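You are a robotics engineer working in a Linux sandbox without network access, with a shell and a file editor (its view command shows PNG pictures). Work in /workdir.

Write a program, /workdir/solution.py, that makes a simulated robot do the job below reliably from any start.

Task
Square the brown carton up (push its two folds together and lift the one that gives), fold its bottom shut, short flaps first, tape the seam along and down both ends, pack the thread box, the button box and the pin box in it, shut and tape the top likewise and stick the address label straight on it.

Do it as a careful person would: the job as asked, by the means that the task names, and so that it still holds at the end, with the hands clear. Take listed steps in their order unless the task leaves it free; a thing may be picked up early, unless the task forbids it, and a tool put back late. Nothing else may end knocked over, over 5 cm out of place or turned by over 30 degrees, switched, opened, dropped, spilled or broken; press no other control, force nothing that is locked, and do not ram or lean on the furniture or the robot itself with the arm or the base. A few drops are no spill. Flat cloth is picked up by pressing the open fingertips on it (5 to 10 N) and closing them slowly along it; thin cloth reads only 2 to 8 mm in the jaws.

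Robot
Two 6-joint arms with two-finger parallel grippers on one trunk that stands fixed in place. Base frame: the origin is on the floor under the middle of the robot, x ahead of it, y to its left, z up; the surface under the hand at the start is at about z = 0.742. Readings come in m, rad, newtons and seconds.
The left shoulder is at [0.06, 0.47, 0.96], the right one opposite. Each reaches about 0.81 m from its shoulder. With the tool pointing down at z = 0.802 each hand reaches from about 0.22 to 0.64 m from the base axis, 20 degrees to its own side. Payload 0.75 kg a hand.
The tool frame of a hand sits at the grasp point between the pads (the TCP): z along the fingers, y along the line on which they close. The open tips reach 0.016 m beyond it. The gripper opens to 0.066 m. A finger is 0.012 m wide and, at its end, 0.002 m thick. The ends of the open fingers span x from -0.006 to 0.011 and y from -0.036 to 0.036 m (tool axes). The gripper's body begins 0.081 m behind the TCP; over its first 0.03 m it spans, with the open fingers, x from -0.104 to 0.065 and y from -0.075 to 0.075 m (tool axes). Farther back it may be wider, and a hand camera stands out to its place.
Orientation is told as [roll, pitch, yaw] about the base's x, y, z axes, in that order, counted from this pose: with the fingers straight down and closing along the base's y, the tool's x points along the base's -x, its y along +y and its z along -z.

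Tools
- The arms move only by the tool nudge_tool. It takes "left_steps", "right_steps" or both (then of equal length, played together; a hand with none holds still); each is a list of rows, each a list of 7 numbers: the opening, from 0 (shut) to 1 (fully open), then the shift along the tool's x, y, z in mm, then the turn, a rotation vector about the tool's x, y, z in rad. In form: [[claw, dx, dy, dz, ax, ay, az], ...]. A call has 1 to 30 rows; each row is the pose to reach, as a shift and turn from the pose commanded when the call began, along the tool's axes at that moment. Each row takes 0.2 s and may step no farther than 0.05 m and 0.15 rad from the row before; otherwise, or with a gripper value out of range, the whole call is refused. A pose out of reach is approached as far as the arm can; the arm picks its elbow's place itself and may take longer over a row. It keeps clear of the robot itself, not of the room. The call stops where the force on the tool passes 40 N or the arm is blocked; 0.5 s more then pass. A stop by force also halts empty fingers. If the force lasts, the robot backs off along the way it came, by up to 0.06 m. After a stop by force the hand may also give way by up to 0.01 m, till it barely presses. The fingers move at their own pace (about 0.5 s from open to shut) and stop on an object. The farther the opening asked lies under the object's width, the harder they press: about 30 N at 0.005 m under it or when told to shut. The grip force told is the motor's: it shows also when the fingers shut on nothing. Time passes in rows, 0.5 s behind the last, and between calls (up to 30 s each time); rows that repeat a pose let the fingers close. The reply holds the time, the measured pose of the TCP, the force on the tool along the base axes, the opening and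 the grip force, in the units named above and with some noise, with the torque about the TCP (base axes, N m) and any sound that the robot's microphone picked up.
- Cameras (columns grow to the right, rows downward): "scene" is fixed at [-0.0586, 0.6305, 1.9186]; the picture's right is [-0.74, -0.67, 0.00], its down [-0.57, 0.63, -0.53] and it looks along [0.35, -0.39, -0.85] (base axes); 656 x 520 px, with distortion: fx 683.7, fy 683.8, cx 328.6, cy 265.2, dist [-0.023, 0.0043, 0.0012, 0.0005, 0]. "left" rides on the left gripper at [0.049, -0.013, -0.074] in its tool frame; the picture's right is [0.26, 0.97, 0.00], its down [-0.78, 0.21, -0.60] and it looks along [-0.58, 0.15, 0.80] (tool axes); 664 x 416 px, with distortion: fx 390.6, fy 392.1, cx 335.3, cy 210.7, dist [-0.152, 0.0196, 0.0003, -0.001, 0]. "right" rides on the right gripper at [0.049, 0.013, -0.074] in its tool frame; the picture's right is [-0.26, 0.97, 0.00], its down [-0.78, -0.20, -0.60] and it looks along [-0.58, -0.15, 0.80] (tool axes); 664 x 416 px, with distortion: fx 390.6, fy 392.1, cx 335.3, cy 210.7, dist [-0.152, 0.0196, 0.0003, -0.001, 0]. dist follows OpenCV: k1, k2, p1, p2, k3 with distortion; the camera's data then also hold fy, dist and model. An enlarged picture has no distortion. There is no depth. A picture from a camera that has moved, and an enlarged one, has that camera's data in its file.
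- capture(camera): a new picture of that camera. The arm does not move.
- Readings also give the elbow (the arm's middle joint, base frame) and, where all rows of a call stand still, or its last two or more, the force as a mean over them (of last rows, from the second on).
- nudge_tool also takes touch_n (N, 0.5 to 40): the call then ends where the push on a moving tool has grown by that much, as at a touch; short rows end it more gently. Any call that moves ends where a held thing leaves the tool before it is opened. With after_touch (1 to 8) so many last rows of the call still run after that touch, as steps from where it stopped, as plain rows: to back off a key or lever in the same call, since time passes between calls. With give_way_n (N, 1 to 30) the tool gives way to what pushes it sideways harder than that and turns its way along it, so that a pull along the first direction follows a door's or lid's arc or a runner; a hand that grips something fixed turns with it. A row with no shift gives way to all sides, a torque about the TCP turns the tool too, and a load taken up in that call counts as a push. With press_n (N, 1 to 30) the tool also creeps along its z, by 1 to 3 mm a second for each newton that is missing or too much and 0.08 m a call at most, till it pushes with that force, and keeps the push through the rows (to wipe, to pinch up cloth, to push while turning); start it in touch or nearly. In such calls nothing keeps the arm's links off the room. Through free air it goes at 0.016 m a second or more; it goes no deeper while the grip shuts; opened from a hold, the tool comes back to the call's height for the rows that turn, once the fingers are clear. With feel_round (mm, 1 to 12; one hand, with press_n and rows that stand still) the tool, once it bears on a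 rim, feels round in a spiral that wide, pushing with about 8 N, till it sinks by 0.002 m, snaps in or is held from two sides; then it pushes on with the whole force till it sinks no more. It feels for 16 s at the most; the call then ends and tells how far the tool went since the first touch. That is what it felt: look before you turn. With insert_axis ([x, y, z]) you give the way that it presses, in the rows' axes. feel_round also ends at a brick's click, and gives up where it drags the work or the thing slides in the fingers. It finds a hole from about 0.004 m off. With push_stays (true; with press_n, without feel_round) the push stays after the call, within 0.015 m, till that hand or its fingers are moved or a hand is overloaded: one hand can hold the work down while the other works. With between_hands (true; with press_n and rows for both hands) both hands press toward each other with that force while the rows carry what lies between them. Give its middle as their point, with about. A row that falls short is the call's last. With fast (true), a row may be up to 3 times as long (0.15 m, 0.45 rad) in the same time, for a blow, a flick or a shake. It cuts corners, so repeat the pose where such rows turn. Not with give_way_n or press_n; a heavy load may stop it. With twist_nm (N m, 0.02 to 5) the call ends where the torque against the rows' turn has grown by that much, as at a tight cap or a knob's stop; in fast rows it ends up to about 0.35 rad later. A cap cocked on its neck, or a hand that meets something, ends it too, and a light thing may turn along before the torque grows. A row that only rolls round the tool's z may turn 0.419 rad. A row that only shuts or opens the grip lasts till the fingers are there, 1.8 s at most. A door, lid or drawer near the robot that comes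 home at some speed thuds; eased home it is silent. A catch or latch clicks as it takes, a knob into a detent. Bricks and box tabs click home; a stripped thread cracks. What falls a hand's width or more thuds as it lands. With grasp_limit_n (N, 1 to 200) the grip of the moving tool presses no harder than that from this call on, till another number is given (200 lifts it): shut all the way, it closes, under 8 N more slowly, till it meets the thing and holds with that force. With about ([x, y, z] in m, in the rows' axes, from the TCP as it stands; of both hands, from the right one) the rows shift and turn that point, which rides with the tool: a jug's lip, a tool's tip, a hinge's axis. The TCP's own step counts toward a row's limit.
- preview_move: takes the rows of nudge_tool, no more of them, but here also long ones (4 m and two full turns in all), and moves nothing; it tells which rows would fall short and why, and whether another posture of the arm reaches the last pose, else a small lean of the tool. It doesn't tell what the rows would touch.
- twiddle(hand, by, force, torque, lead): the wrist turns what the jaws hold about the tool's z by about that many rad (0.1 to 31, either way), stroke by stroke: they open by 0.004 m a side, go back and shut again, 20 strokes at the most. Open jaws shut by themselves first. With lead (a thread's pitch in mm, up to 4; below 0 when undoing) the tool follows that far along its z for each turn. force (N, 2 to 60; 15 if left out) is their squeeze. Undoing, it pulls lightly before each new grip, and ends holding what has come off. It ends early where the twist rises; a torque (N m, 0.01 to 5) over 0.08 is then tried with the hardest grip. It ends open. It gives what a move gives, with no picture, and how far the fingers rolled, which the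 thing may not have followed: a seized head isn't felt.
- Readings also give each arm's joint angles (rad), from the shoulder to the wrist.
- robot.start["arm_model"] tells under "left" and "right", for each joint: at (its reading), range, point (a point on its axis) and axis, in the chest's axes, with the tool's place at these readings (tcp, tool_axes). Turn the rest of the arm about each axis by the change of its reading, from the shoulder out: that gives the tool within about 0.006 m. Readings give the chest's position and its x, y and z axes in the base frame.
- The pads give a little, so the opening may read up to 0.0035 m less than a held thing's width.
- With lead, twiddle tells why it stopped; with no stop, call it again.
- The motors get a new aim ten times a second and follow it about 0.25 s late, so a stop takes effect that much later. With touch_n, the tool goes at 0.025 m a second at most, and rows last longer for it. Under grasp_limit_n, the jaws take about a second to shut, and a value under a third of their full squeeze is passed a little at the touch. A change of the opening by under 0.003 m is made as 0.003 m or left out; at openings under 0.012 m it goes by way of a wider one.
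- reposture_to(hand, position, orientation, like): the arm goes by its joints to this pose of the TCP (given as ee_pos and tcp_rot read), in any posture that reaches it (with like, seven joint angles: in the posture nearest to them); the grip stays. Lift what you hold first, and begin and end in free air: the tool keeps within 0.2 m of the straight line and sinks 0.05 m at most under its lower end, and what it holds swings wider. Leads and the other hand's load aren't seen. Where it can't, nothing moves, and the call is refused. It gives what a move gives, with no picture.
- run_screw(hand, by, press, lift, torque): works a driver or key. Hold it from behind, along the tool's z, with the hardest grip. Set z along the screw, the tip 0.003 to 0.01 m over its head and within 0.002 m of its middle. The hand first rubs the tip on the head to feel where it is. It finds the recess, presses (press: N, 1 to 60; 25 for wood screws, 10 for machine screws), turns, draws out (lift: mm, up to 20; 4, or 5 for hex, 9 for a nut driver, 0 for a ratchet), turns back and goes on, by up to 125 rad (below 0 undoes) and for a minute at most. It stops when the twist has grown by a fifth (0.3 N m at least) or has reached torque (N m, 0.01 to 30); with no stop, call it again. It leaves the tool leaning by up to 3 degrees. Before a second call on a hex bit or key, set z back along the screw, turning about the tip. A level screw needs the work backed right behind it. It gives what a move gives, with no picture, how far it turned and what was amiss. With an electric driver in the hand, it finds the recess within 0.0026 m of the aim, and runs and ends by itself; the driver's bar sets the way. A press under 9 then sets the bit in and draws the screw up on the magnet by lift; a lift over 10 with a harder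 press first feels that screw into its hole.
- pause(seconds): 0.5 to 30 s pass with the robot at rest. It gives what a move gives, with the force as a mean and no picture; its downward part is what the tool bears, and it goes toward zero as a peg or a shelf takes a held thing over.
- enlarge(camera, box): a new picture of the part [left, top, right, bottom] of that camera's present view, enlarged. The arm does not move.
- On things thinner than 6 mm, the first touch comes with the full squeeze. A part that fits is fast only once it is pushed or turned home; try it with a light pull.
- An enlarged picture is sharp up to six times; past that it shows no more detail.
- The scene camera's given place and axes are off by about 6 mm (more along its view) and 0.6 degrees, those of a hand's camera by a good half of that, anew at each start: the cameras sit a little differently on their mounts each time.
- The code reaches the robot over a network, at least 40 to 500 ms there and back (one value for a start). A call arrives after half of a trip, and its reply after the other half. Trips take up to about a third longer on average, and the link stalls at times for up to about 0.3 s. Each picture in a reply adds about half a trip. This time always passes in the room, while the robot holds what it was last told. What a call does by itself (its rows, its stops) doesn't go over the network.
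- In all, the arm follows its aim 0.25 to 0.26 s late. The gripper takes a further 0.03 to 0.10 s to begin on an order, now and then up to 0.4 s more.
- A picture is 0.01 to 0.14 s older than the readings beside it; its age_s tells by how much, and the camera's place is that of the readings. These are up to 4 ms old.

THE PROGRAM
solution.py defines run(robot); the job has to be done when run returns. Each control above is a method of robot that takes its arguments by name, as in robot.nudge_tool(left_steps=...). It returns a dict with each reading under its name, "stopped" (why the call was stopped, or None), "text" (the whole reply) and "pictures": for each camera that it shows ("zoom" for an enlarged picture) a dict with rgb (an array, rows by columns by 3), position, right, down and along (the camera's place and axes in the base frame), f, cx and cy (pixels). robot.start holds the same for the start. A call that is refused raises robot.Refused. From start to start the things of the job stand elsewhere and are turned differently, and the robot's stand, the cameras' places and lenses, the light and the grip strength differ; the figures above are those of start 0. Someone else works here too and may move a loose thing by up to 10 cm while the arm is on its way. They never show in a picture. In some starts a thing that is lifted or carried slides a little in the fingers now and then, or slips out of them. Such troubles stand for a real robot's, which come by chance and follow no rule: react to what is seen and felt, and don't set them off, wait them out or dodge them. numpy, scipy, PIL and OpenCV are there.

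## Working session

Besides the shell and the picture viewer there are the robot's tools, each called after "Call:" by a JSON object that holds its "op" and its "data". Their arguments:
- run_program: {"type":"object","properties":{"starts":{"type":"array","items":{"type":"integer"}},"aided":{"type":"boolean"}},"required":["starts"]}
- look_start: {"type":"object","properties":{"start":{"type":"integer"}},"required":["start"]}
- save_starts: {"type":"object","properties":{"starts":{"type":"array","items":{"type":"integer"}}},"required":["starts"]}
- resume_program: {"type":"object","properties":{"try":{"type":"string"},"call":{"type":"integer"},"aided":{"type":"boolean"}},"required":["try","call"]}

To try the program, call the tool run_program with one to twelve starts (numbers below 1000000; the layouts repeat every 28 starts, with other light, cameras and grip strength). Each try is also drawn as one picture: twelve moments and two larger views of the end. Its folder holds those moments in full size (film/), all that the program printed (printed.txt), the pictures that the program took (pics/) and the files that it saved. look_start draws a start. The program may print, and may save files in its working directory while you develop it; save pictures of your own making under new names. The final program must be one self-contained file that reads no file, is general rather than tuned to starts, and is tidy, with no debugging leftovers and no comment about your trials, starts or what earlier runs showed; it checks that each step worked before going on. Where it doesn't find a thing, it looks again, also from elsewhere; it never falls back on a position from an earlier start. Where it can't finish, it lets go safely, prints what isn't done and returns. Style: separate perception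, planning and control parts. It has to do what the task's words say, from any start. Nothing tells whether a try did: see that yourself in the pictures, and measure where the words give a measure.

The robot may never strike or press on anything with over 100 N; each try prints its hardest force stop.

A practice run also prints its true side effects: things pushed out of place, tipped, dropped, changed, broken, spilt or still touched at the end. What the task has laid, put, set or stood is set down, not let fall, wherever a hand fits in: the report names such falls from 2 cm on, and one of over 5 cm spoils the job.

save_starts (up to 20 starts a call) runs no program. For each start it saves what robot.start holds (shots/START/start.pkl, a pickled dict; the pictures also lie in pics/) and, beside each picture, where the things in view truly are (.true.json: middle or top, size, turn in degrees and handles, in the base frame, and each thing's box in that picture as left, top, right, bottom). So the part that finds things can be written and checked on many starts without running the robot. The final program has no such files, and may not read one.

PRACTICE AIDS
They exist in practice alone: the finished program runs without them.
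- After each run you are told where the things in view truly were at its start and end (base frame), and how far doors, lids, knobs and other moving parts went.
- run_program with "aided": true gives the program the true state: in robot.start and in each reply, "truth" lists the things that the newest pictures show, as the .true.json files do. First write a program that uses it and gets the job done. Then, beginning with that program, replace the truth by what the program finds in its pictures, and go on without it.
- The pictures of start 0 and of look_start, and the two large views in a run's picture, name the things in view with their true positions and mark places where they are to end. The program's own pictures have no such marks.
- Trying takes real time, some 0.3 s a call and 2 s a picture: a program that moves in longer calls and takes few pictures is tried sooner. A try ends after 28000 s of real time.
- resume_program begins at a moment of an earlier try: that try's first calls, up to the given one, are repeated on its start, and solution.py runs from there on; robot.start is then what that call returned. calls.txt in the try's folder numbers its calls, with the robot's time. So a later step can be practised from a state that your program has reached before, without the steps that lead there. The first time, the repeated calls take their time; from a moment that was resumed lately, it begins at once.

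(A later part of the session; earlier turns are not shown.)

```bash
cd /workdir && cat src/86_pack.py
```

```text
def turn_over(place):
    """Squeezes the carton between two opposite upright edges and turns it about that diagonal."""
    arms, carton = place.arms, place.things[CARTON]
    target = plan_packing_place(place.fixed(boxes=True), place.things["mat"], carton)
    stages = turning_over(carton, target)
    place.take_places({side: at_edge(side, *stages[0], out=0.045) for side in SIDES})
    if carton_has_moved(place):
        return
    arms.move(edge_paths(stages[:1], out=0.012))
    arms.settle(*SIDES)
    arms.move(edge_paths(stages[:1]), step=0.004)
    arms.move(edge_paths(stages[:1], 9), hold=2)
    place.things[CARTON], place.carton_before = target, [carton]
    arms.move(edge_paths(stages, 9), step=0.012, spin=0.07, restarts=2)
    arms.move(edge_paths(stages[-1:]), step=0.01)
    arms.move(edge_paths(stages[-1:], out=0.05), step=0.01)
    spot_carton(place, [carton])
    inspect(place, guesses=[carton])
    place.carton_before = []


def pack(place, name):
    """Takes a box by one end, lowers it into the carton until it nears the floor and lets go."""
    arms, hand = place.arms, place.arms[LEFT]
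    if not hand.holding:
        place.rest(RIGHT, around(place.things[CARTON].top, 0.15))
        take_box(place, name, BOX_SIZES[name][0] / 2 - 0.018, range(PACKING[name][1], 22, 4))
        arms.shift(LEFT, 0.04 * Z, step=0.015)
    way_in, way_out = packing_path(place.things[CARTON], hand.held, name)
    place.travel(LEFT, way_in[0])
    if carton_has_moved(place):
        return
    arms.settle(LEFT)
    arms.move({LEFT: way_in[1:3]}, step=0.02)
    arms.move({LEFT: way_in[3:]}, step=0.008, spin=0.06)
    arms.grip(LEFT, min(1.0, (hand.opening + 0.012) / JAW))
    hand.let_go()
    arms.move({LEFT: way_out}, step=0.02)


def is_packed(place, name):
    """Looks into the carton for a box that is neither on the table nor in the hand."""
    if name in place.things or place.arms[LEFT].holding:
        return False
    for side, direction in ((LEFT, -Z), (RIGHT, 0.3 * X - Z), (LEFT, 0.4 * Y - Z)):
        view = place.look(side, place.things[CARTON].centre, 0.08, direction, 0.28)
        share = share_in_carton(place.things[CARTON], name, [view])
        print("in carton", name, share)
        if share > 0.15:
            return True
    find_lost(place, [name])
    return False


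def draw_along(place, target):
    """Pinches the near short flap of the open carton and draws the carton to the target."""
    arms, carton = place.arms, place.things[CARTON]
    above, *path = easiest(LEFT, turning_paths(carton, target), place.fixed())[0]
    place.rest(RIGHT, around(target.top, 0.15))
    place.travel(LEFT, above)
    if carton_has_moved(place):
        return
    arms.settle(LEFT)
    arms.move({LEFT: path[0]}, step=0.015)
    arms.grip(LEFT, 0.0, hold=4, grasp_limit_n=200)
    arms.move({LEFT: [goal.by(0.004 * Z, grip=0.0) for goal in path] + [path[-1].by(grip=0.0)]},
              step=0.012, spin=0.06)
    arms.grip(LEFT, 0.6)
    arms.shift(LEFT, -0.08 * path[-1].R[:, 2])
    place.things[CARTON] = glide(carton, target, 1)
    inspect(place)


def take_label(place):
    """Pinches the label's free end and peels it off the feeder."""
    arms, hand, feeder = place.arms, place.arms[RIGHT], place.things[FEEDER]
    place.things[FEEDER] = Thing(FEEDER_SHAPE, feeder.p, feeder.R)
    path = easiest(RIGHT, label_grasps(place.things[FEEDER]), place.fixed(without=FEEDER))[0]
    place.take_places({RIGHT: path[0]})
    path = last_look(place, FEEDER, [place.view(RIGHT), place.close_view(path[1].p, 0.14)], path)
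    if not path:
        return
    above, goal, *path = path
    arms.move({RIGHT: above})
    arms.settle(RIGHT)
    arms.move({RIGHT: goal}, step=0.01)
    arms.settle(RIGHT)
    arms.move({RIGHT: path[0]}, hold=2, grasp_limit_n=200)
    arms.move({RIGHT: path[1]}, hold=4)
    arms.move({RIGHT: path[2:]}, step=0.005)
    hand.hold(LABEL, pinched_label(-90).carried(HOME, hand.pose), LABEL_BALLS)
    feeder = place.things[FEEDER]
    place.things[FEEDER] = Thing(BARE_FEEDER_SHAPE, feeder.p, feeder.R)


def lay_label(place):
    """Lays the label on the carton; the left hand holds it while the right lets go, and dabs it."""
    arms, hand, carton = place.arms, place.arms[RIGHT], place.things[CARTON]
    place.take_places({RIGHT: label_path(carton, hand.held, LABEL_LAYING)[0]})
    expected = hand.held.carried(HOME, hand.pose)
    views = [place.look(LEFT, expected.p, 0.06, vec(0.1, -0.6, -1), 0.22), place.close_view(expected.p, 0.12)]
    label, fit = fit_held_label(expected, hand.pose, views, list(place.things.values()))
    print("label", fit, (expected.R.T @ (label.p - expected.p)).round(4), np.degrees(rotvec(expected.R.T @ label.R)).round(1))
    if fit < 0.4:
        hand.let_go()
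        raise Trouble("the label is not in the hand")
    hand.hold(LABEL, label, LABEL_BALLS)
    if carton_has_moved(place):
        return
    carton, held = place.things[CARTON], hand.held
    path = label_path(carton, held, LABEL_LAYING)
    arms.move({RIGHT: path[0]}, step=0.01)
    arms.settle(RIGHT)
    arms.move({RIGHT: path[1:]}, step=0.006, spin=0.06)
    hand.let_go()
    place.things[LABEL] = laid_label(carton)
    dabs = [easiest(LEFT, dabbing_paths(carton, along), place.fixed())[0] for along in LABEL_DABS]
    place.travel(LEFT, dabs[0][0], room=0.012)
    bear_down(place, dabs[0], 12)
    leave = label_path(carton, held, LABEL_LEAVING, 0.15)
    arms.move({RIGHT: leave[0]}, step=0.004, hold=3)
    arms.move({RIGHT: leave[1:]}, step=0.004)
    lift_off(place)
    for dab in dabs[1:]:
        arms.move({LEFT: dab[0]})
        bear_down(place, dab, 8)
        lift_off(place)


def label_is_on(place):
    """Looks whether the label lies flat and straight on the top of the carton."""
    top = place.things[CARTON].top
    place.rest(RIGHT, around(top, 0.15))
    views = [place.look(LEFT, place.things[LABEL].p, 0.07, -Z, 0.24)]
    place.rest(LEFT, around(top, 0.15))
    views.insert(0, place.close_view(top, 0.2))
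    del place.things[LABEL]
    if not track(place, views):
        views = inspect(place)
    carton = place.things[CARTON]
    label, fit = best_fit([laid_label(carton)], views, [carton])
    place.things[LABEL] = label
    print("label on", fit, carton.R.T @ (label.p - carton.top), heading(label.R[:, 0]) - heading(carton.u))
    return fit > 0.5 and norm(label.R[:, 0] - carton.u) < np.radians(8)
```

```bash
cd /workdir && cat src/90_run.py src/60_control.py
```

```text
def recover(place):
    """After trouble: backs the hands off, and notes what they have lost."""
    for side in SIDES:
        hand = place.arms[side]
        if hand.holding not in (None, LABEL) and hand.opening < 0.012:
            hand.let_go()
        place.withdraw(side)


def persist(place, step, done, look_again, tries=6):
    """Repeats a step until it is seen to be done."""
    reason, troubled = "it did not work", False
    for _ in range(tries):
        try:
            if troubled:
                recover(place)
                look_again(place)
                if done(place):
                    return
            troubled = False
            step(place)
            if done(place):
                return
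        except FAILURES as trouble:
            reason, troubled = trouble, True
            print(f"Trying again, as {trouble}.")
    raise Trouble(reason)


def look_for_carton(place):
    """Finds the carton again, flat or opened to any angle, and with its flaps as they are."""
    carton = place.things[CARTON]
    if carton.R[2, 2] > 0.5:
        covered = carton.joints[list(LONG_FLAPS)].min() > 30
        flaps = LONG_FLAPS if covered else LONG_FLAPS + SHORT_FLAPS
        spot_carton(place, place.carton_before)
        inspect(place, flaps if carton.is_rigid else (0, *flaps), place.carton_before)
    elif carton.corner_angle > 50:
        spot_carton(place)
        inspect(place, loose=(0,))
    else:
        find_lost(place, BOX_SIZES)
        place.things[CARTON] = carton.with_joints(0, max(carton.corner_angle, 8))
        inspect(place, loose=(0,))


def square_carton(place):
    rises = itertools.cycle(TIP_RISES)

    def step(place):
        if place.things[CARTON].corner_angle < 12:
            lay_out(place)
        square_up(place, dict(zip(SIDES, next(rises))))

    persist(place, step, lambda place: place.things[CARTON].corner_angle > 78, look_for_carton, 9)


def stand_carton(place):
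    def step(place):
        if place.things[CARTON].corner_angle < 65:
            square_carton(place)
        stand_up(place)

    persist(place, step, lambda place: place.things[CARTON].R[2, 2] > 0.9, look_for_carton)


def bring_to_closing_place(place):
    """Draws the carton to where the hands can shut and tape it, unless they can where it is."""
    carton = place.things[CARTON]
    if place.closing_spot and apart(carton, place.closing_spot) < 0.008:
        return
    target, leeways = closing_place(place, carton.is_rigid), itertools.count(0.5, 0.4)

    def cost(carton):
        costs = (top_costs if carton.is_rigid else bottom_costs)(carton, place.fixed(without=GUN))
        return standing_cost(carton, place.fixed(boxes=True), place.things["mat"]) + sum(costs)

    def is_there(place):
        carton = place.things[CARTON]
        print("closing place", carton.centre.round(3), round(heading(carton.u)), target.centre.round(3), round(heading(target.u)), round(cost(carton), 2), round(cost(target), 2))
        return apart(carton, target) < 0.012 or cost(carton) < cost(target) + next(leeways)

    if not is_there(place):
        persist(place, lambda place: draw_along(place, target), is_there, look_for_carton)
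    place.closing_spot = place.things[CARTON]


def shut_flaps(place):
    for short, pair, angle in ((True, SHORT_FLAPS, 74), (False, LONG_FLAPS, 36)):
        def step(place):
            if place.things[CARTON].joints[UPPER + BACK] < 15:
                bring_to_closing_place(place)
            fold_flaps(place, short)

        persist(place, step, lambda place: place.things[CARTON].joints[list(pair)].min() > angle,
                look_for_carton)


def tape_up(place):
    hand = place.arms[RIGHT]

    def find_gun(place):
        find_lost(place, [GUN])
        if GUN in place.things:
            locate(place, GUN, gun_views(place))

    def return_gun(place):
        if hand.holding:
            persist(place, put_gun, lambda place: not hand.holding, find_gun)

    def step(place):
        if not hand.holding:
            shove_within_reach(place, taping_costs)
            persist(place, take_gun, lambda place: hand.holding, find_gun, 8)
        if start_strip(place):
            run_strip(place)
            end_strip(place)
            return_gun(place)

    def look_again(place):
        return_gun(place)
        find_gun(place)
        look_for_carton(place)

    persist(place, step, lambda place: not hand.holding and tape_is_on(place), look_again, 5)


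def turn_carton_over(place):
    persist(place, turn_over, lambda place: place.things[CARTON].is_rigid, look_for_carton)


def pack_boxes(place):
    for name in PACKING:
        persist(place, lambda place: pack(place, name), lambda place: is_packed(place, name),
                inspect)


def stick_label(place):
    def step(place):
        shove_within_reach(place, labelling_costs)
        if not place.arms[RIGHT].holding:
            take_label(place)
        if place.arms[RIGHT].holding:
            lay_label(place)

    persist(place, step, lambda place: LABEL in place.things, inspect)
    if not label_is_on(place):
        raise Trouble("the label does not lie straight on the carton")


def tidy_up(place):
    """Swings the gun back if it had to be swung to be reached, and takes the hands away."""
    def lack(place):
        return wrap(place.gun_heading - heading(place.things[GUN].R[:, 0]))

    if place.gun_heading is not None and abs(lack(place)) > 15:
        persist(place, lambda place: swing_gun(place, lack(place)),
                lambda place: abs(lack(place)) < 15, lambda place: locate(place, GUN, scan(place)))
    for side in SIDES:
        place.rest(side, around(place.things[CARTON].top, 0.15))


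def give_up(place):
    """Backs off and sets down what the hands hold."""
    recover(place)
    try:
        if place.arms[LEFT].holding:
            set_box_down(place, footprint(place.things[CARTON]))
        if place.arms[RIGHT].holding == GUN:
            put_gun(place)
        if place.arms[RIGHT].holding == LABEL:
            place.travel(RIGHT, next(label_grasps(place.things[FEEDER]))[0]._replace(grip=0.0))
            place.arms.grip(RIGHT, 1.0)
    except FAILURES as trouble:
        print(f"A hand still holds something, as {trouble}.")


STEPS = ((calibrate, "finding the mat"), (survey, "finding the things"),
         (square_carton, "squaring the carton up"), (stand_carton, "standing it up"),
         (shut_flaps, "shutting its bottom"), (tape_up, "taping its bottom"),
         (turn_carton_over, "turning it over"), (pack_boxes, "packing the boxes"),
         (bring_to_closing_place, "turning it round"), (shut_flaps, "shutting its top"),
         (tape_up, "taping its top"), (stick_label, "sticking the label on"),
         (tidy_up, "tidying up"))


def run(robot):
    place = Workplace(robot)
    for index, (step, _) in enumerate(STEPS):
        try:
            step(place)
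        except FAILURES as trouble:
            give_up(place)
            left = ", ".join(name for _, name in STEPS[index:])
            print(f"Stopped, as {trouble}. Not done: {left}.")
            return
# ======================================================================================
# Control
# ======================================================================================

class Stopped(Trouble):
    """The robot ended a move early."""


class Hand:
    """What is known of one arm. Poses are true ones, save sent and read, which are the robot's."""

    def __init__(self, side):
        self.side = side
        self.offsets = np.zeros(6)
        self.read_q = self.read = self.opening = self.force = None
        self.aim = Goal(grip=1.0, push=ZERO)
        self.sent, self.in_step = None, False
        self.rubbing, self.bias = np.zeros(6), np.zeros(6)
        self.let_go()

    def let_go(self):
        self.load, self.load_centre = 0.0, ZERO
        self.holding = self.held = self.cargo = self.tool_point = self.upright = None

    def hold(self, name, thing, balls):
        """Notes where the held thing is now; the balls cover it in its own frame."""
        self.holding, self.held = name, thing.carried(self.pose, HOME)
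        self.cargo = cargo_of(self.held, balls)

    def take_reading(self, reply):
        signs = vec(-1, 1, 1, -1, 1, -1) if self.side == LEFT else 1
        self.read_q = np.delete(reply[self.side + "_joint angles"], 2) * signs
        R = Rotation.from_euler("xyz", reply[self.side + "_tcp_rot"]).as_matrix() @ DOWN
        self.read = (np.array(reply[self.side + "_ee_pos"], float), R)
        self.opening = reply[self.side + "_grip_width"]
        self.force = np.array(reply[self.side + "_contact_force"], float)

    @property
    def q(self):
        return self.read_q + self.offsets

    @property
    def pose(self):
        return corrected(self.side, self.read_q, self.offsets, self.read)

    @property
    def aimed_q(self):
        q = nearest_form(posture(self.side, self.aim.p, self.aim.R), self.q)
        return self.q if np.isnan(q).any() else q

    @property
    def tips(self):
        p, R = self.pose
        return p + TIP * R[:, 2]

    def point(self, pose=None):
        p, R = pose or self.pose
        return p if self.tool_point is None else p + R @ self.tool_point

    def distance(self, goal):
        p, R = self.pose
        return norm(goal.p - p) + 0.1 * norm(rotvec(goal.R.T @ R))

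    def nearest(self, commands):
        return int(np.argmin([self.distance(command.goal) for command in commands]))

    def commands(self, path):
        """The poses to send so that the hand follows the path in spite of sag and friction."""
        p, R, pushes = (np.array([getattr(goal, key) for goal in path])
                        for key in ("p", "R", "push"))
        start = self.aimed_q
        q = joint_path(self.side, p, R, start)
        if joint_room(q).min() < 0:
            raise Trouble(f"the {self.side} hand cannot reach {p[joint_room(q).argmin()].round(3)}")
        chain = Chain(self.side, q)
        point = self.point((chain.p, chain.R))
        travel = np.diff(q, axis=0, prepend=start[None])
        if self.tool_point is None:
            gain = np.diff(pushes, axis=0, prepend=self.aim.push[None])
            travel += chain.torques(point, gain) / JOINT_STIFFNESS
        rubbing = [self.rubbing]
        for step in travel:
            rubbing.append(np.clip(rubbing[-1] + step / 0.003, -1, 1))
        torques = chain.torques(point, pushes) - chain.weight_torques(self.load, self.load_centre)
        sag = torques / JOINT_STIFFNESS
        lag = (JOINT_FRICTION + JOINT_DRAG * np.abs(sag)) * rubbing[1:]
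        sent = Chain(self.side, q - self.offsets + self.bias + sag + lag)
        return [Command(*entry) for entry in zip(sent.p, sent.R, path, rubbing[1:])]


class Command(NamedTuple):
    p: np.ndarray
    R: np.ndarray
    goal: Goal
    rubbing: np.ndarray


def steps_between(a, b, step, spin):
    return int(np.ceil(max(norm(b.p - a.p) / step, norm(rotvec(a.R.T @ b.R)) / spin) - 1e-6))


class Arms:
    """Moves the two hands along paths."""

    def __init__(self, robot):
        self.robot = robot
        self.hands = {side: Hand(side) for side in SIDES}
        self.sounds = []
        self._note(robot.start)
        for hand in self.hands.values():
            hand.sent = hand.read
            hand.aim = Goal(*hand.pose, 1.0, ZERO)

    def __getitem__(self, side):
        return self.hands[side]

    def _note(self, reply):
        if "left_ee_pos" in reply:
            for hand in self.hands.values():
                hand.take_reading(reply)
        self.sounds += str(reply.get("heard") or "").replace(",", " ").split()

    def call(self, tool, **arguments):
        try:
            reply = getattr(self.robot, tool)(**arguments)
        except self.robot.Refused as refusal:
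            raise Trouble(f"{tool} was refused: {refusal}") from None
        self._note(reply)
        return reply

    def wait(self, seconds):
        self.call("pause", seconds=seconds)

    def calibrate(self, side, offsets):
        hand = self[side]
        p, R = corrected(side, hand.aimed_q - hand.offsets, offsets - hand.offsets, hand.aim[:2])
        hand.aim, hand.offsets = hand.aim._replace(p=p, R=R), offsets

    def get_in_step(self, side):
        """In free air: sends a whole pose, so that what the robot was told is known again."""
        hand = self[side]
        if hand.in_step:
            return
        p, R = hand.read[0] + 0.015 * Z, hand.read[1]
        try:
            self.call("reposture_to", hand=side, position=p.tolist(),
                      orientation=Rotation.from_matrix(R @ DOWN).as_euler("xyz").tolist())
        except Trouble:
            return
        hand.sent, hand.in_step, hand.bias = (p, R), True, np.zeros(6)
        hand.aim = Goal(*hand.pose, hand.aim.grip, ZERO)

    def move(self, paths, step=0.03, spin=0.12, hold=0, restarts=0, **options):
        """Plays a goal or a list of goals for each hand named in paths, all in time.

        After a stop it goes on from where the hands are, so many times as restarts allows.
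        """
        paths = self._fill(paths, step, spin, hold)
        rows = self._limit({side: self[side].commands(path) for side, path in paths.items()})
        count = len(next(iter(rows.values())))
        turning = max(sum(norm(rotvec(a.R.T @ b.R)) for a, b in zip(row, row[1:]))
                      for row in rows.values())
        size = int(np.ceil(count / np.ceil(count / (30 if turning < 2.5 else 18))))
        for first in range(0, count, size):
            part = {side: row[first:first + size] for side, row in rows.items()}
            try:
                self._send(part, options)
            except Stopped:
                if not restarts:
                    raise
                done = first + max(self[side].nearest(row) for side, row in part.items())
                self.move({side: [command.goal for command in row[done:]] for side, row in rows.items()},
                          step, spin, 0, restarts - 1, **options)
                return

    def _fill(self, paths, step, spin, hold):
        filled = {side: [self[side].aim] for side in paths}
        for goals in zip(*([path] if isinstance(path, Goal) else path for path in paths.values())):
            ends = [(path[-1], Goal(*(old if new is None else new
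                                      for old, new in zip(path[-1], goal))))
                    for path, goal in zip(filled.values(), goals)]
            count = max(max(steps_between(a, b, step, spin), int(np.ceil(
                norm(b.push - a.push) / 4 - 1e-6)), 1) for a, b in ends)
            for path, (a, b) in zip(filled.values(), ends):
                path += [between(a, b, share)._replace(push=a.push + share * (b.push - a.push))
                         for share in np.arange(1, count + 1) / count]
        return {side: path[1:] + path[-1:] * hold for side, path in filled.items()}

    def _limit(self, rows):
        """Splits the steps that the robot would refuse as too long."""
        limited = {side: [Goal(*self[side].sent)] for side in rows}
        for commands in zip(*rows.values()):
            ends = [(row[-1], command) for row, command in zip(limited.values(), commands)]
            count = max(1, *(steps_between(a, b, 0.049, 0.148) for a, b in ends))
            for row, (a, b) in zip(limited.values(), ends):
                row += [between(a, b, share) for share in np.arange(1, count + 1) / count]
        return {side: row[1:] for side, row in limited.items()}

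    def _send(self, rows, options):
        steps = {}
        for side, row in rows.items():
            p, R = self[side].sent
            steps[side + "_steps"] = [
                np.r_[c.goal.grip, 1000 * R.T @ (c.p - p), rotvec(R.T @ c.R)].tolist() for c in row]
        reply = self.call("nudge_tool", **steps, **options)
        short = "out of reach" in reply["text"]
        for side, row in rows.items():
            hand, last = self[side], row[-1]
            if reply["stopped"] or short:
                last, hand.in_step = row[hand.nearest(row)], False
            hand.sent, hand.aim, hand.rubbing = last[:2], last.goal, last.rubbing
        if "commanded pose is now the measured" in reply["text"]:
            for hand in self.hands.values():
                hand.sent, hand.aim = hand.read, Goal(*hand.pose, hand.aim.grip, ZERO)
        for hand in (self[side] for side in rows):
            if hand.distance(hand.aim) > 0.07:
                short, hand.in_step = True, False
        if reply["stopped"] or short:
            raise Stopped(reply["stopped"] or "a hand could not follow its path")

    def shift(self, side, by, **options):
        aim = self[side].aim
        R = within_reach(side, aim.p + by, aim.R, ZERO, reach=0.598)
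        self.move({side: Goal(aim.p + by, R)}, **options)

    def lower(self, side, goal):
        """Goes down to a goal, or until the hand is held up."""
        hand = self[side]
        for stage in self._fill({side: goal}, 0.006, 0.1, 0)[side]:
            if hand.pose[0][2] - hand.aim.p[2] > 0.008:
                return
            self.move({side: stage})

    def grip(self, side, opening, hold=3, **options):
        self.move({side: Goal(grip=opening)}, hold=hold, **options)

    def settle(self, *sides, tolerance=0.001):
        """In free air: works off what the hands still lack of their aims."""
        for _ in range(3):
            paths = {}
            for hand in (self[side] for side in sides):
                if norm(hand.point() - hand.point(hand.aim[:2])) > tolerance:
                    error = hand.aimed_q - hand.q
                    error[np.abs(error) < 0.001] = 0
                    rubbing = np.where(error != 0, np.sign(error), hand.rubbing)
                    hand.bias = np.clip(
                        hand.bias + error * np.where(rubbing * hand.rubbing > 0, 1, 0.5), -0.06, 0.06)
                    hand.rubbing, paths[hand.side] = rubbing, hand.aim
            if not paths:
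                return
            self.move(paths)

    def level(self, side, height):
        """Works a hand to a height in small steps."""
        for _ in range(6):
            lack = height - self[side].pose[0][2]
            if abs(lack) > 0.0005:
                self.shift(side, np.clip(0.7 * lack, -0.002, 0.002) * Z)

    def feel(self, side, direction, distance=0.03, step=0.003):
        """Steps in a direction until the hand stays behind; returns where, or None."""
        hand, least = self[side], np.inf
        for _ in range(int(distance / step) + 1):
            self.shift(side, step * direction)
            lag = (hand.aim.p - hand.pose[0]) @ direction
            if lag - least > 0.9 * step:
                return hand.pose[0]
            least = min(lag, least + 0.0005)
        return None
```

```bash
cd /workdir && cat src/35_shapes.py src/80_survey.py
```

```text
# ======================================================================================
# Perception: the things of the job
# ======================================================================================

TABLE_Z, MAT_Z = 0.74, 0.742
MAT_HALF, MAT_TINT = vec(0.145, 0.19), vec(-0.385, 0.37)
MAT_SHAPE = Shape([slab(*np.outer(MAT_HALF, (-1, 1)), (-0.0005, 0), "green")], 0.006)
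POSTER_SHAPE = Shape([slab((0, 0.305), (-0.215, 0.215), (-0.003, 0), "white")], 0.01)

LENGTH, WIDTH, HEIGHT, FLAP, CARD = 0.2, 0.14, 0.096, 0.0712, 0.0034
SHORT_FLAP_DROP = 0.004
FRONT, FAR_END, BACK, NEAR_END = range(4)
UPPER, LOWER = 1, 5
SHORT_FLAPS, LONG_FLAPS = (UPPER + FAR_END, UPPER + NEAR_END), (UPPER + FRONT, UPPER + BACK)


def carton_links(joints):
    """Frames of the walls, upper and lower flaps: x along the wall, z out of the carton."""
    side = WIDTH * blend(X, Y, joints[0])
    corners = np.array([ZERO, LENGTH * X, LENGTH * X + side, side]) - LENGTH / 2 * X
    along = unit(np.roll(corners, -1, 0) - corners)
    out = np.cross(along, Z)
    walls = np.stack([along, np.tile(Z, (4, 1)), out], -1)
    middles = (corners + np.roll(corners, -1, 0)) / 2 + CARD / 2 * out
    hinges = (HEIGHT / 2 - SHORT_FLAP_DROP * vec(0, 1, 0, 1))[:, None] * Z
    upper = walls @ about(0, -np.radians(joints[UPPER:UPPER + 4]))
    lower = walls @ about(2, np.pi) @ about(0, -np.radians(joints[LOWER:LOWER + 4]))
    return np.vstack([walls, upper, lower]), np.vstack([middles, middles + hinges,
                                                        middles - hinges])


def carton_shape():
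    card = (-CARD / 2, CARD / 2)
    long_wall = slab((-LENGTH / 2, LENGTH / 2), (-HEIGHT / 2, HEIGHT / 2), card, "card")
    low = HEIGHT / 2 - SHORT_FLAP_DROP
    short_wall = slab((-WIDTH / 2, WIDTH / 2), (-low, low), card, "card")
    long_flap = slab((-LENGTH / 2, LENGTH / 2), (0, FLAP), card, "card")
    short_flap = slab((0.004 - WIDTH / 2, WIDTH / 2 - 0.004), (0, FLAP), card, "card")
    return Shape([long_wall, short_wall] * 2 + [long_flap, short_flap] * 4, 0.01, carton_links)


CARTON_SHAPE = carton_shape()


class Carton(Thing):
    """The carton. Its frame lies on the inside of the front wall: u along it, v into the carton
    and w toward the upper flaps. Its joints are the angle between the walls, then how far each
    upper and each lower flap is folded in."""

    @property
    def u(self):
        return self.R[:, 0]

    @property
    def v(self):
        return self.R[:, 1]

    @property
    def corner_angle(self):
        return self.joints[0]

    @property
    def is_rigid(self):
        """Whether it stands on its taped bottom."""
        return bool(self.joints[LOWER] > 45)

    @property
    def centre(self):
        return self.p + WIDTH / 2 * blend(self.u, self.v, self.corner_angle)

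    @property
    def top(self):
        return self.centre + HEIGHT / 2 * self.R[:, 2]

    def with_joints(self, first, *angles):
        joints = self.joints.copy()
        joints[first:first + len(angles)] = angles
        return self.at(joints=joints)


def apart(a, b):
    """How far two places of the carton are from each other, at its ends."""
    return norm(a.centre - b.centre) + LENGTH / 2 * norm(a.u - b.u)


def lying_carton(x, y, yaw, corner_angle=2.0):
    R = turn(Z, yaw) @ turn(X, 90)
    return Carton(CARTON_SHAPE, vec(x, y, MAT_Z + CARD), R, [corner_angle] + [0] * 8)


def standing_carton(centre, yaw, upper=(0, 0, 0, 0), lower_shut=False):
    R = turn(Z, yaw)
    height = MAT_Z + HEIGHT / 2 + (CARD / 2 if lower_shut else FLAP)
    p = vec(centre[0], centre[1], height) - WIDTH / 2 * R[:, 1]
    return Carton(CARTON_SHAPE, p, R, [90, *upper] + [90 * lower_shut] * 4)


def box_shape(length, width, height, colour):
    return Shape([slab((-length / 2, length / 2), (-width / 2, width / 2),
                       (-height / 2, height / 2), colour)], 0.005)


BOX_SIZES = {"thread box": vec(0.105, 0.052, 0.034), "button box": vec(0.082, 0.048, 0.032),
             "pin box": vec(0.072, 0.044, 0.026)}
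BOX_SHAPES = {name: box_shape(*size, colour)
              for (name, size), colour in zip(BOX_SIZES.items(), ("green", "purple", "red"))}

# The gun's frame: origin in the middle of the roll, x toward the roller, z along the roll's axis.
ROLLER, ROLLER_RADIUS = vec(0.104, -0.058, 0), 0.0125
HANDLE_WIDTH, GUN_MASS = 0.02, 0.45
GUN_Z = TABLE_Z + 0.029
GUN_SHAPE = Shape([
    disc(vec(0, 0), 0.055, (-0.024, 0.024), "tape"),
    disc(vec(0, 0), 0.037, (0.024, 0.025), "blue"),
    slab((-0.191, -0.06), (-0.0355, -0.0145), (-0.0155, 0.0155), "blue"),
    disc(ROLLER[:2], ROLLER_RADIUS, (-0.024, 0.024), "tape", 12),
    Solid(np.array([(0.0485, 0.023), (0.0925, -0.064), (0.0935, -0.0635), (0.0495, 0.0235)]),
          -0.024, 0.024, "tape"),
    Solid(np.array([(0.0945, -0.0335), (0.112, -0.05), (0.113, -0.049), (0.0955, -0.0325)]),
          -0.024, 0.024, "tape"),
    Solid(np.array([(-0.075, -0.04), (0.1, -0.066), (0.115, -0.055), (0.1, -0.03), (0, 0.015),
                    (-0.075, 0.015)]), -0.029, -0.027, ""),
], 0.006)

# The label's frame: x from the end that is free on the feeder to the other end.
LABEL_LENGTH, LABEL_WIDTH, LABEL_Z = 0.1, 0.062, TABLE_Z + 0.0755
LABEL_SOLID = slab((-LABEL_LENGTH / 2, LABEL_LENGTH / 2), (-LABEL_WIDTH / 2, LABEL_WIDTH / 2),
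                   (-0.0003, 0), "white")
FEEDER_SOLID = slab((-0.016, 0.091), (-0.059, 0.059), (TABLE_Z - LABEL_Z, -0.0005), "dark")
LABEL_SHAPE = Shape([LABEL_SOLID], 0.004)
FEEDER_SHAPE = Shape([FEEDER_SOLID, LABEL_SOLID], 0.005)
BARE_FEEDER_SHAPE = Shape([FEEDER_SOLID], 0.005)


class Kind(NamedTuple):
    """A thing that lies loose on the table, and how well its outline must agree with pictures."""
    model: Thing
    radius: float
    period: int
    least: float


CARTON, GUN, FEEDER, LABEL = "carton", "tape gun", "label feeder", "label"
KINDS = {CARTON: Kind(lying_carton(0, 0, 0), 0.22, 360, 0.55),
         GUN: Kind(Thing(GUN_SHAPE, GUN_Z * Z, LEVEL), 0.17, 360, 0.42),
         FEEDER: Kind(Thing(FEEDER_SHAPE, LABEL_Z * Z, LEVEL), 0.11, 360, 0.42),
         **{name: Kind(Thing(BOX_SHAPES[name], (TABLE_Z + size[2] / 2) * Z, LEVEL), 0.07, 180, 0.55)
            for name, size in BOX_SIZES.items()}}


def on_table(thing):
    return np.r_[0.02, 0.02, 0, 0, 0, 10, np.zeros(len(thing.joints))]


def in_hand(hand_pose, slides, swings):
    """How far a held thing may have slid along and swung about each of the tool's axes."""
    p, R = hand_pose

    def spread(thing):
        return ([np.r_[slide * axis, ZERO] for slide, axis in zip(slides, R.T)]
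                + [swing * np.r_[np.radians(np.cross(axis, thing.p - p)), axis]
                   for swing, axis in zip(swings, R.T)])
    return spread


def best_fit(trials, views, others=(), spread=on_table):
    """Refines each trial; gives the best and its agreement with the views."""
    fits = [refine(trial, views, spread(trial), others) for trial in trials]
    best = max(fits, key=lambda fit: score(fit, views, 0.002, others))
    return best, agreement(best, views, others)


def find(kind, views, region, others=()):
    """A thing's best place in a region of the table, and its agreement with the views."""
    trials = sightings(kind.model, views, region, np.arange(0, kind.period, 10), others)
    return best_fit(trials, views, others)


def box_extent(name, box):
    """Length, width and height of a box as it lies."""
    length, width, height = BOX_SIZES[name]
    return vec(length, width, height) if abs(box.R[2, 2]) > 0.7 else vec(length, height, width)


def on_its_side(name):
    model = KINDS[name].model.at((TABLE_Z + BOX_SIZES[name][1] / 2) * Z, turn(X, 90))
    return KINDS[name]._replace(model=model)


def share_in_carton(carton, name, views):
    """How much of a box's top the views show inside the open carton, at the most."""
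    size, colour = BOX_SIZES[name], BOX_SHAPES[name].colours[0]
    along, across = np.meshgrid(np.arange(-0.095, 0.096, 0.005), np.arange(-0.065, 0.066, 0.005))
    points = carton.centre + np.stack([along, across, np.full_like(along, -0.012)], -1) @ carton.R.T
    return max(view.read(view.colour(colour), view.project(points)).sum()
               for view in views) * 0.005 ** 2 / (size[0] * size[1])


def tape_marks(carton, views):
    """By how much the middle is warmer in colour than the sides: up the near end, along the seam
    and down the far end. NaN where no view shows it."""
    end = LENGTH / 2 + CARD
    stations = ([(-end, z, -X) for z in (-0.024, -0.012)]
                + [(x, CARD / 2, Z) for x in np.linspace(-0.085, 0.085, 6)]
                + [(end, z, X) for z in (-0.012, -0.024)])
    marks = np.full(len(stations), np.nan)
    for view, (index, (x, z, out)) in itertools.product(views, enumerate(stations)):
        points = carton.top + np.array([(x, y, z) for y in (-0.05, -0.04, -0.009, 0.009, 0.04, 0.05)]) @ carton.R.T
        pixels = view.project(points[None])
        if unit(view.position - points[2]) @ carton.R @ out > 0.25 and view.clear(pixels).all():
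            warmth = view.read(view.warmth, pixels)[0]
            marks[index] = np.fmax(marks[index], warmth[2:4].min() - np.median(warmth[[0, 1, 4, 5]]))
    return marks


def slit_darkness(carton, views):
    """How much darker the views are where the slits between the flat carton's flaps should be."""
    across = WIDTH - LENGTH / 2 - 0.002 + np.linspace(-0.012, 0.012, 13)
    points = np.array([[carton.point(vec(s, 0.006, sign * w)) for s in across]
                       for sign in (-1, 1) for w in np.linspace(0.06, 0.11, 6)])
    total = 0.0
    for view in views:
        pixels = view.project(points)
        light = view.read(view.light, pixels)[view.clear(pixels).all(1)]
        total += np.clip(light[:, [0, -1]].min(1) - light[:, 3:-3].min(1), 0, 0.4).sum()
    return total


def right_way_round(carton, views):
    """The flat carton looks the same when turned by half a turn, save for its slits."""
    other = carton.at(carton.p + WIDTH * carton.u, turn(Z, 180) @ carton.R)
    return max((carton, other), key=lambda trial: slit_darkness(trial, views))


def fit_carton(carton, views, others, loose=()):
    """Fits the carton's place, and its joints; those named in loose may be at any angle."""
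    spread = np.r_[0.01, 0.01, 0, 0, 0, 5, 4, [5] * 4, [0] * 4]
    carton = refine(carton, views, spread, others, (0.02, 0.012, 0.008))
    for joint in loose:
        angles = np.arange(5, 130, 8) if joint == 0 else np.arange(-46, 91, 8)
        carton = sweep(carton, views, 6 + joint, angles - carton.joints[joint], 0.004, others)
    return refine(carton, views, spread, others, (0.008, 0.005, 0.003, 0.002))


def track_carton(guesses, views, others, loose=()):
    """The carton as the views show it, and its agreement; the first view is the scene's."""
    fits = [fit_carton(guesses[0], views, others, loose)]
    if agreement(fits[0], views, others) < 0.5:
        fits += [fit_carton(trial, views, others, loose) for guess in guesses
                 for trial in silhouette_matches(guess, guess.centre, views[0], "card", range(-50, 51, 10), 0.13)]
    best = max(fits, key=lambda fit: score(fit, views, 0.003, others))
    return best, agreement(best, views, others)


def search_carton(guesses, view, others):
    """The carton wherever one view shows it, standing or lying like one of the guesses."""
    best = fit_carton(guesses[0], [view], others)
    if agreement(best, [view], others) < 0.45:
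        fits = [fit_carton(near, [view], others) for guess in guesses
                for far in silhouette_matches(guess, guess.centre, view, "card", range(-90, 90, 12), 0.3)
                for near in silhouette_matches(far, far.centre, view, "card", range(-24, 25, 8), 0.06, 1)]
        best = max([best] + fits, key=lambda fit: score(fit, [view], 0.003, others))
    return best, agreement(best, [view], others, 60)


def fit_held_gun(gun, hand_pose, views, others):
    """The gun as it hangs in the fingers, about whose closing line it may have swung."""
    p, R = hand_pose
    trials = [gun.carried((p, LEVEL), (p, turn(R[:, 1], swing))) for swing in (0, -8, 8, -20, 20)]
    return best_fit(trials, views, others, in_hand(hand_pose, (0.004, 0.001, 0.004), (0.7, 4, 0.7)))


def fit_held_label(label, hand_pose, views, others):
    """The label as it lies between the pads, were it not to droop; and its agreement."""
    tips = (hand_pose[0] + TIP * hand_pose[1][:, 2], hand_pose[1])
    across, normal = label.R[:, 1], label.R[:, 2]
    trials = [label.carried((tips[0], LEVEL), (tips[0], turn(across, droop) @ turn(normal, skew)))
              for droop in (0, 10, 22) for skew in (0, -10, 10)]
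    seen, fit = best_fit(trials, views, others, in_hand(tips, (0.004, 0.001, 0.004), (6, 6, 1)))
    flat = rot(np.cross(seen.R[:, 2], normal))
    return seen.carried((tips[0], LEVEL), (tips[0], flat)), fit


def find_poster(mat, view):
    """The poster that leans behind the mat, or None."""
    trials = [Thing(POSTER_SHAPE, mat.p + vec(x, y, 0), turn(Z, yaw) @ turn(Y, -60))
              for x in np.arange(0.16, 0.42, 0.02) for y in np.arange(-0.175, 0.18, 0.035)
              for yaw in range(-12, 13, 6)]
    trials.sort(key=lambda trial: -score(trial, [view], 0.012))
    fits = [refine(trial, [view], (0.02, 0.02, 0, 0, 0, 5), reaches=(0.03, 0.02, 0.012, 0.006))
            for trial in trials[:4]]
    best = max(fits, key=lambda fit: score(fit, [view], 0.005))
    return best if evidence(best, [view], 0.006).sum() > 25 else None
# ======================================================================================
# The job
# ======================================================================================

MIDDLE = vec(0.43, 0.03, MAT_Z)
WHOLE_TABLE = (0.2, 0.75, -0.6, 0.65)
LOOKS = (vec(0.3, 0, -1), vec(0.2, 0.7, -1), vec(0.9, 0, -1), vec(0.2, -0.6, -1))


def calibrate(place):
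    """Finds the mat, and from pictures of it the errors of both arms and all cameras."""
    for side in SIDES:
        place.rest(side, around(MIDDLE, 0.2))
    shots = [place.shoot("scene")]
    view = View(shots[0].picture, shots[0].balls)
    mat = sightings(Thing(MAT_SHAPE, MIDDLE, LEVEL), [view], WHOLE_TABLE, (-8, 0, 8))[0]
    mat = refine(mat, [view], (0.02, 0.02, 0, 0, 0, 5))
    poster = find_poster(mat, view)
    place.fixtures["poster"] = poster_block(poster) if poster else backdrop(mat.p[0] + 0.17)
    shots.append(place.shoot_closely(mat.p, 0.24))
    for attempt in range(3):
        for side in SIDES:
            for goal in plan_calibration(place.arms[side], mat, place.obstacles(side), 8, attempt):
                place.travel(side, goal)
                shots.append(place.shoot(side))
            place.rest(side, around(mat.p, 0.2))
        calibration = Calibration(mat)
        cameras = [shot.camera for shot in calibration.fit(shots)]
        if min(map(cameras.count, SIDES)) >= 6 and "scene" in cameras:
            break
        mat = calibration.mat
    else:
        raise Trouble("the pictures of the mat do not agree with one another")
    place.calibration = calibration
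    for side in SIDES:
        place.arms.calibrate(side, calibration.offsets(side))
    place.things["mat"] = calibration.mat


def scan(place):
    """Views of the whole table from the scene camera and both hands."""
    middle = place.things["mat"].p
    for side in SIDES:
        place.rest(side, around(middle, 0.2))
    views = [place.view("scene")] + [place.close_view(middle + y * Y, 0.25) for y in (-0.35, 0, 0.35)]
    for (side, y), x in itertools.product(zip(SIDES, (0.35, -0.33)), (-0.06, 0.14)):
        if not place.arms[side].holding:
            views.append(place.look(side, middle + vec(x, y, 0.02), 0.15, LOOKS[0], 0.33))
    return views


def recognise(place, name, views):
    """A thing's likeliest place in the views, and whether they leave no doubt of it."""
    kind, others, fits = KINDS[name], place.others(name), []
    if name in place.things:
        fits.append(best_fit([place.things[name]], views, others))
    if not fits or fits[0][1] < kind.least:
        thing, fit = find(kind, views, WHOLE_TABLE, others)
        fits.append((right_way_round(thing, views) if name == CARTON else thing, fit))
        if name in place.tumbled and name in BOX_SIZES:
            fits.append(find(on_its_side(name), views, WHOLE_TABLE, others))
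    thing, fit = max(fits, key=lambda entry: entry[1] - 0.05 * (entry is not fits[0]))
    print("recognise", name, thing.p.round(3), round(heading(thing.R[:, 0])), [round(float(f[1]), 2) for f in fits])
    return thing, fit >= kind.least


def locate(place, name, views):
    """Finds a thing on the table in the views; failing that, looks again from elsewhere."""
    radius = KINDS[name].radius
    thing, sure = recognise(place, name, views)
    for attempt in range(2 * len(LOOKS)):
        if sure:
            break
        if attempt % len(LOOKS) == 2:
            views = scan(place)
        else:
            side = LEFT if thing.p[1] > 0 else RIGHT
            views = [place.look(side, thing.p, radius, LOOKS[attempt % len(LOOKS)], 0.2 + radius / 2),
                     place.close_view(thing.p, radius + 0.1)] + views[:1] * (attempt > 0)
        thing, sure = recognise(place, name, views)
    if not sure:
        raise Trouble(f"the {name} is not to be found")
    place.things[name] = thing
    return thing


def find_lost(place, names):
    """Looks for those of the named things that are neither in a hand nor at a known place."""
    for name in names:
        if name not in (*place.things, *(place.arms[side].holding for side in SIDES)):
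            place.tumbled.add(name)
            locate(place, name, scan(place))


def has_moved(place, name, views, tolerance=0.004):
    """Looks whether a thing still lies where it was taken to lie."""
    before = place.things[name]
    after = locate(place, name, views)
    return norm(after.p - before.p) > tolerance or abs(turned_by(name, before, after)) > 7


def turned_by(name, before, after):
    return wrap(heading(after.R[:, 0]) - heading(before.R[:, 0]), KINDS[name].period)


def last_look(place, name, views, path):
    """A path to a thing, shifted to where the views show it; None if it has moved far."""
    before = place.things[name]
    if has_moved(place, name, views, 0.01):
        return None
    after = place.things[name]
    change = turn(Z, turned_by(name, before, after))
    return [goal._replace(p=after.p + change @ (goal.p - before.p), R=change @ goal.R)
            for goal in path]


def survey(place):
    views, doubtful = scan(place), []
    for name in KINDS:
        thing, sure = recognise(place, name, views)
        if sure:
            place.things[name] = thing
        else:
            doubtful.append(name)
    for name in doubtful:
        locate(place, name, views)
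    del place.fixtures["clutter"]
```

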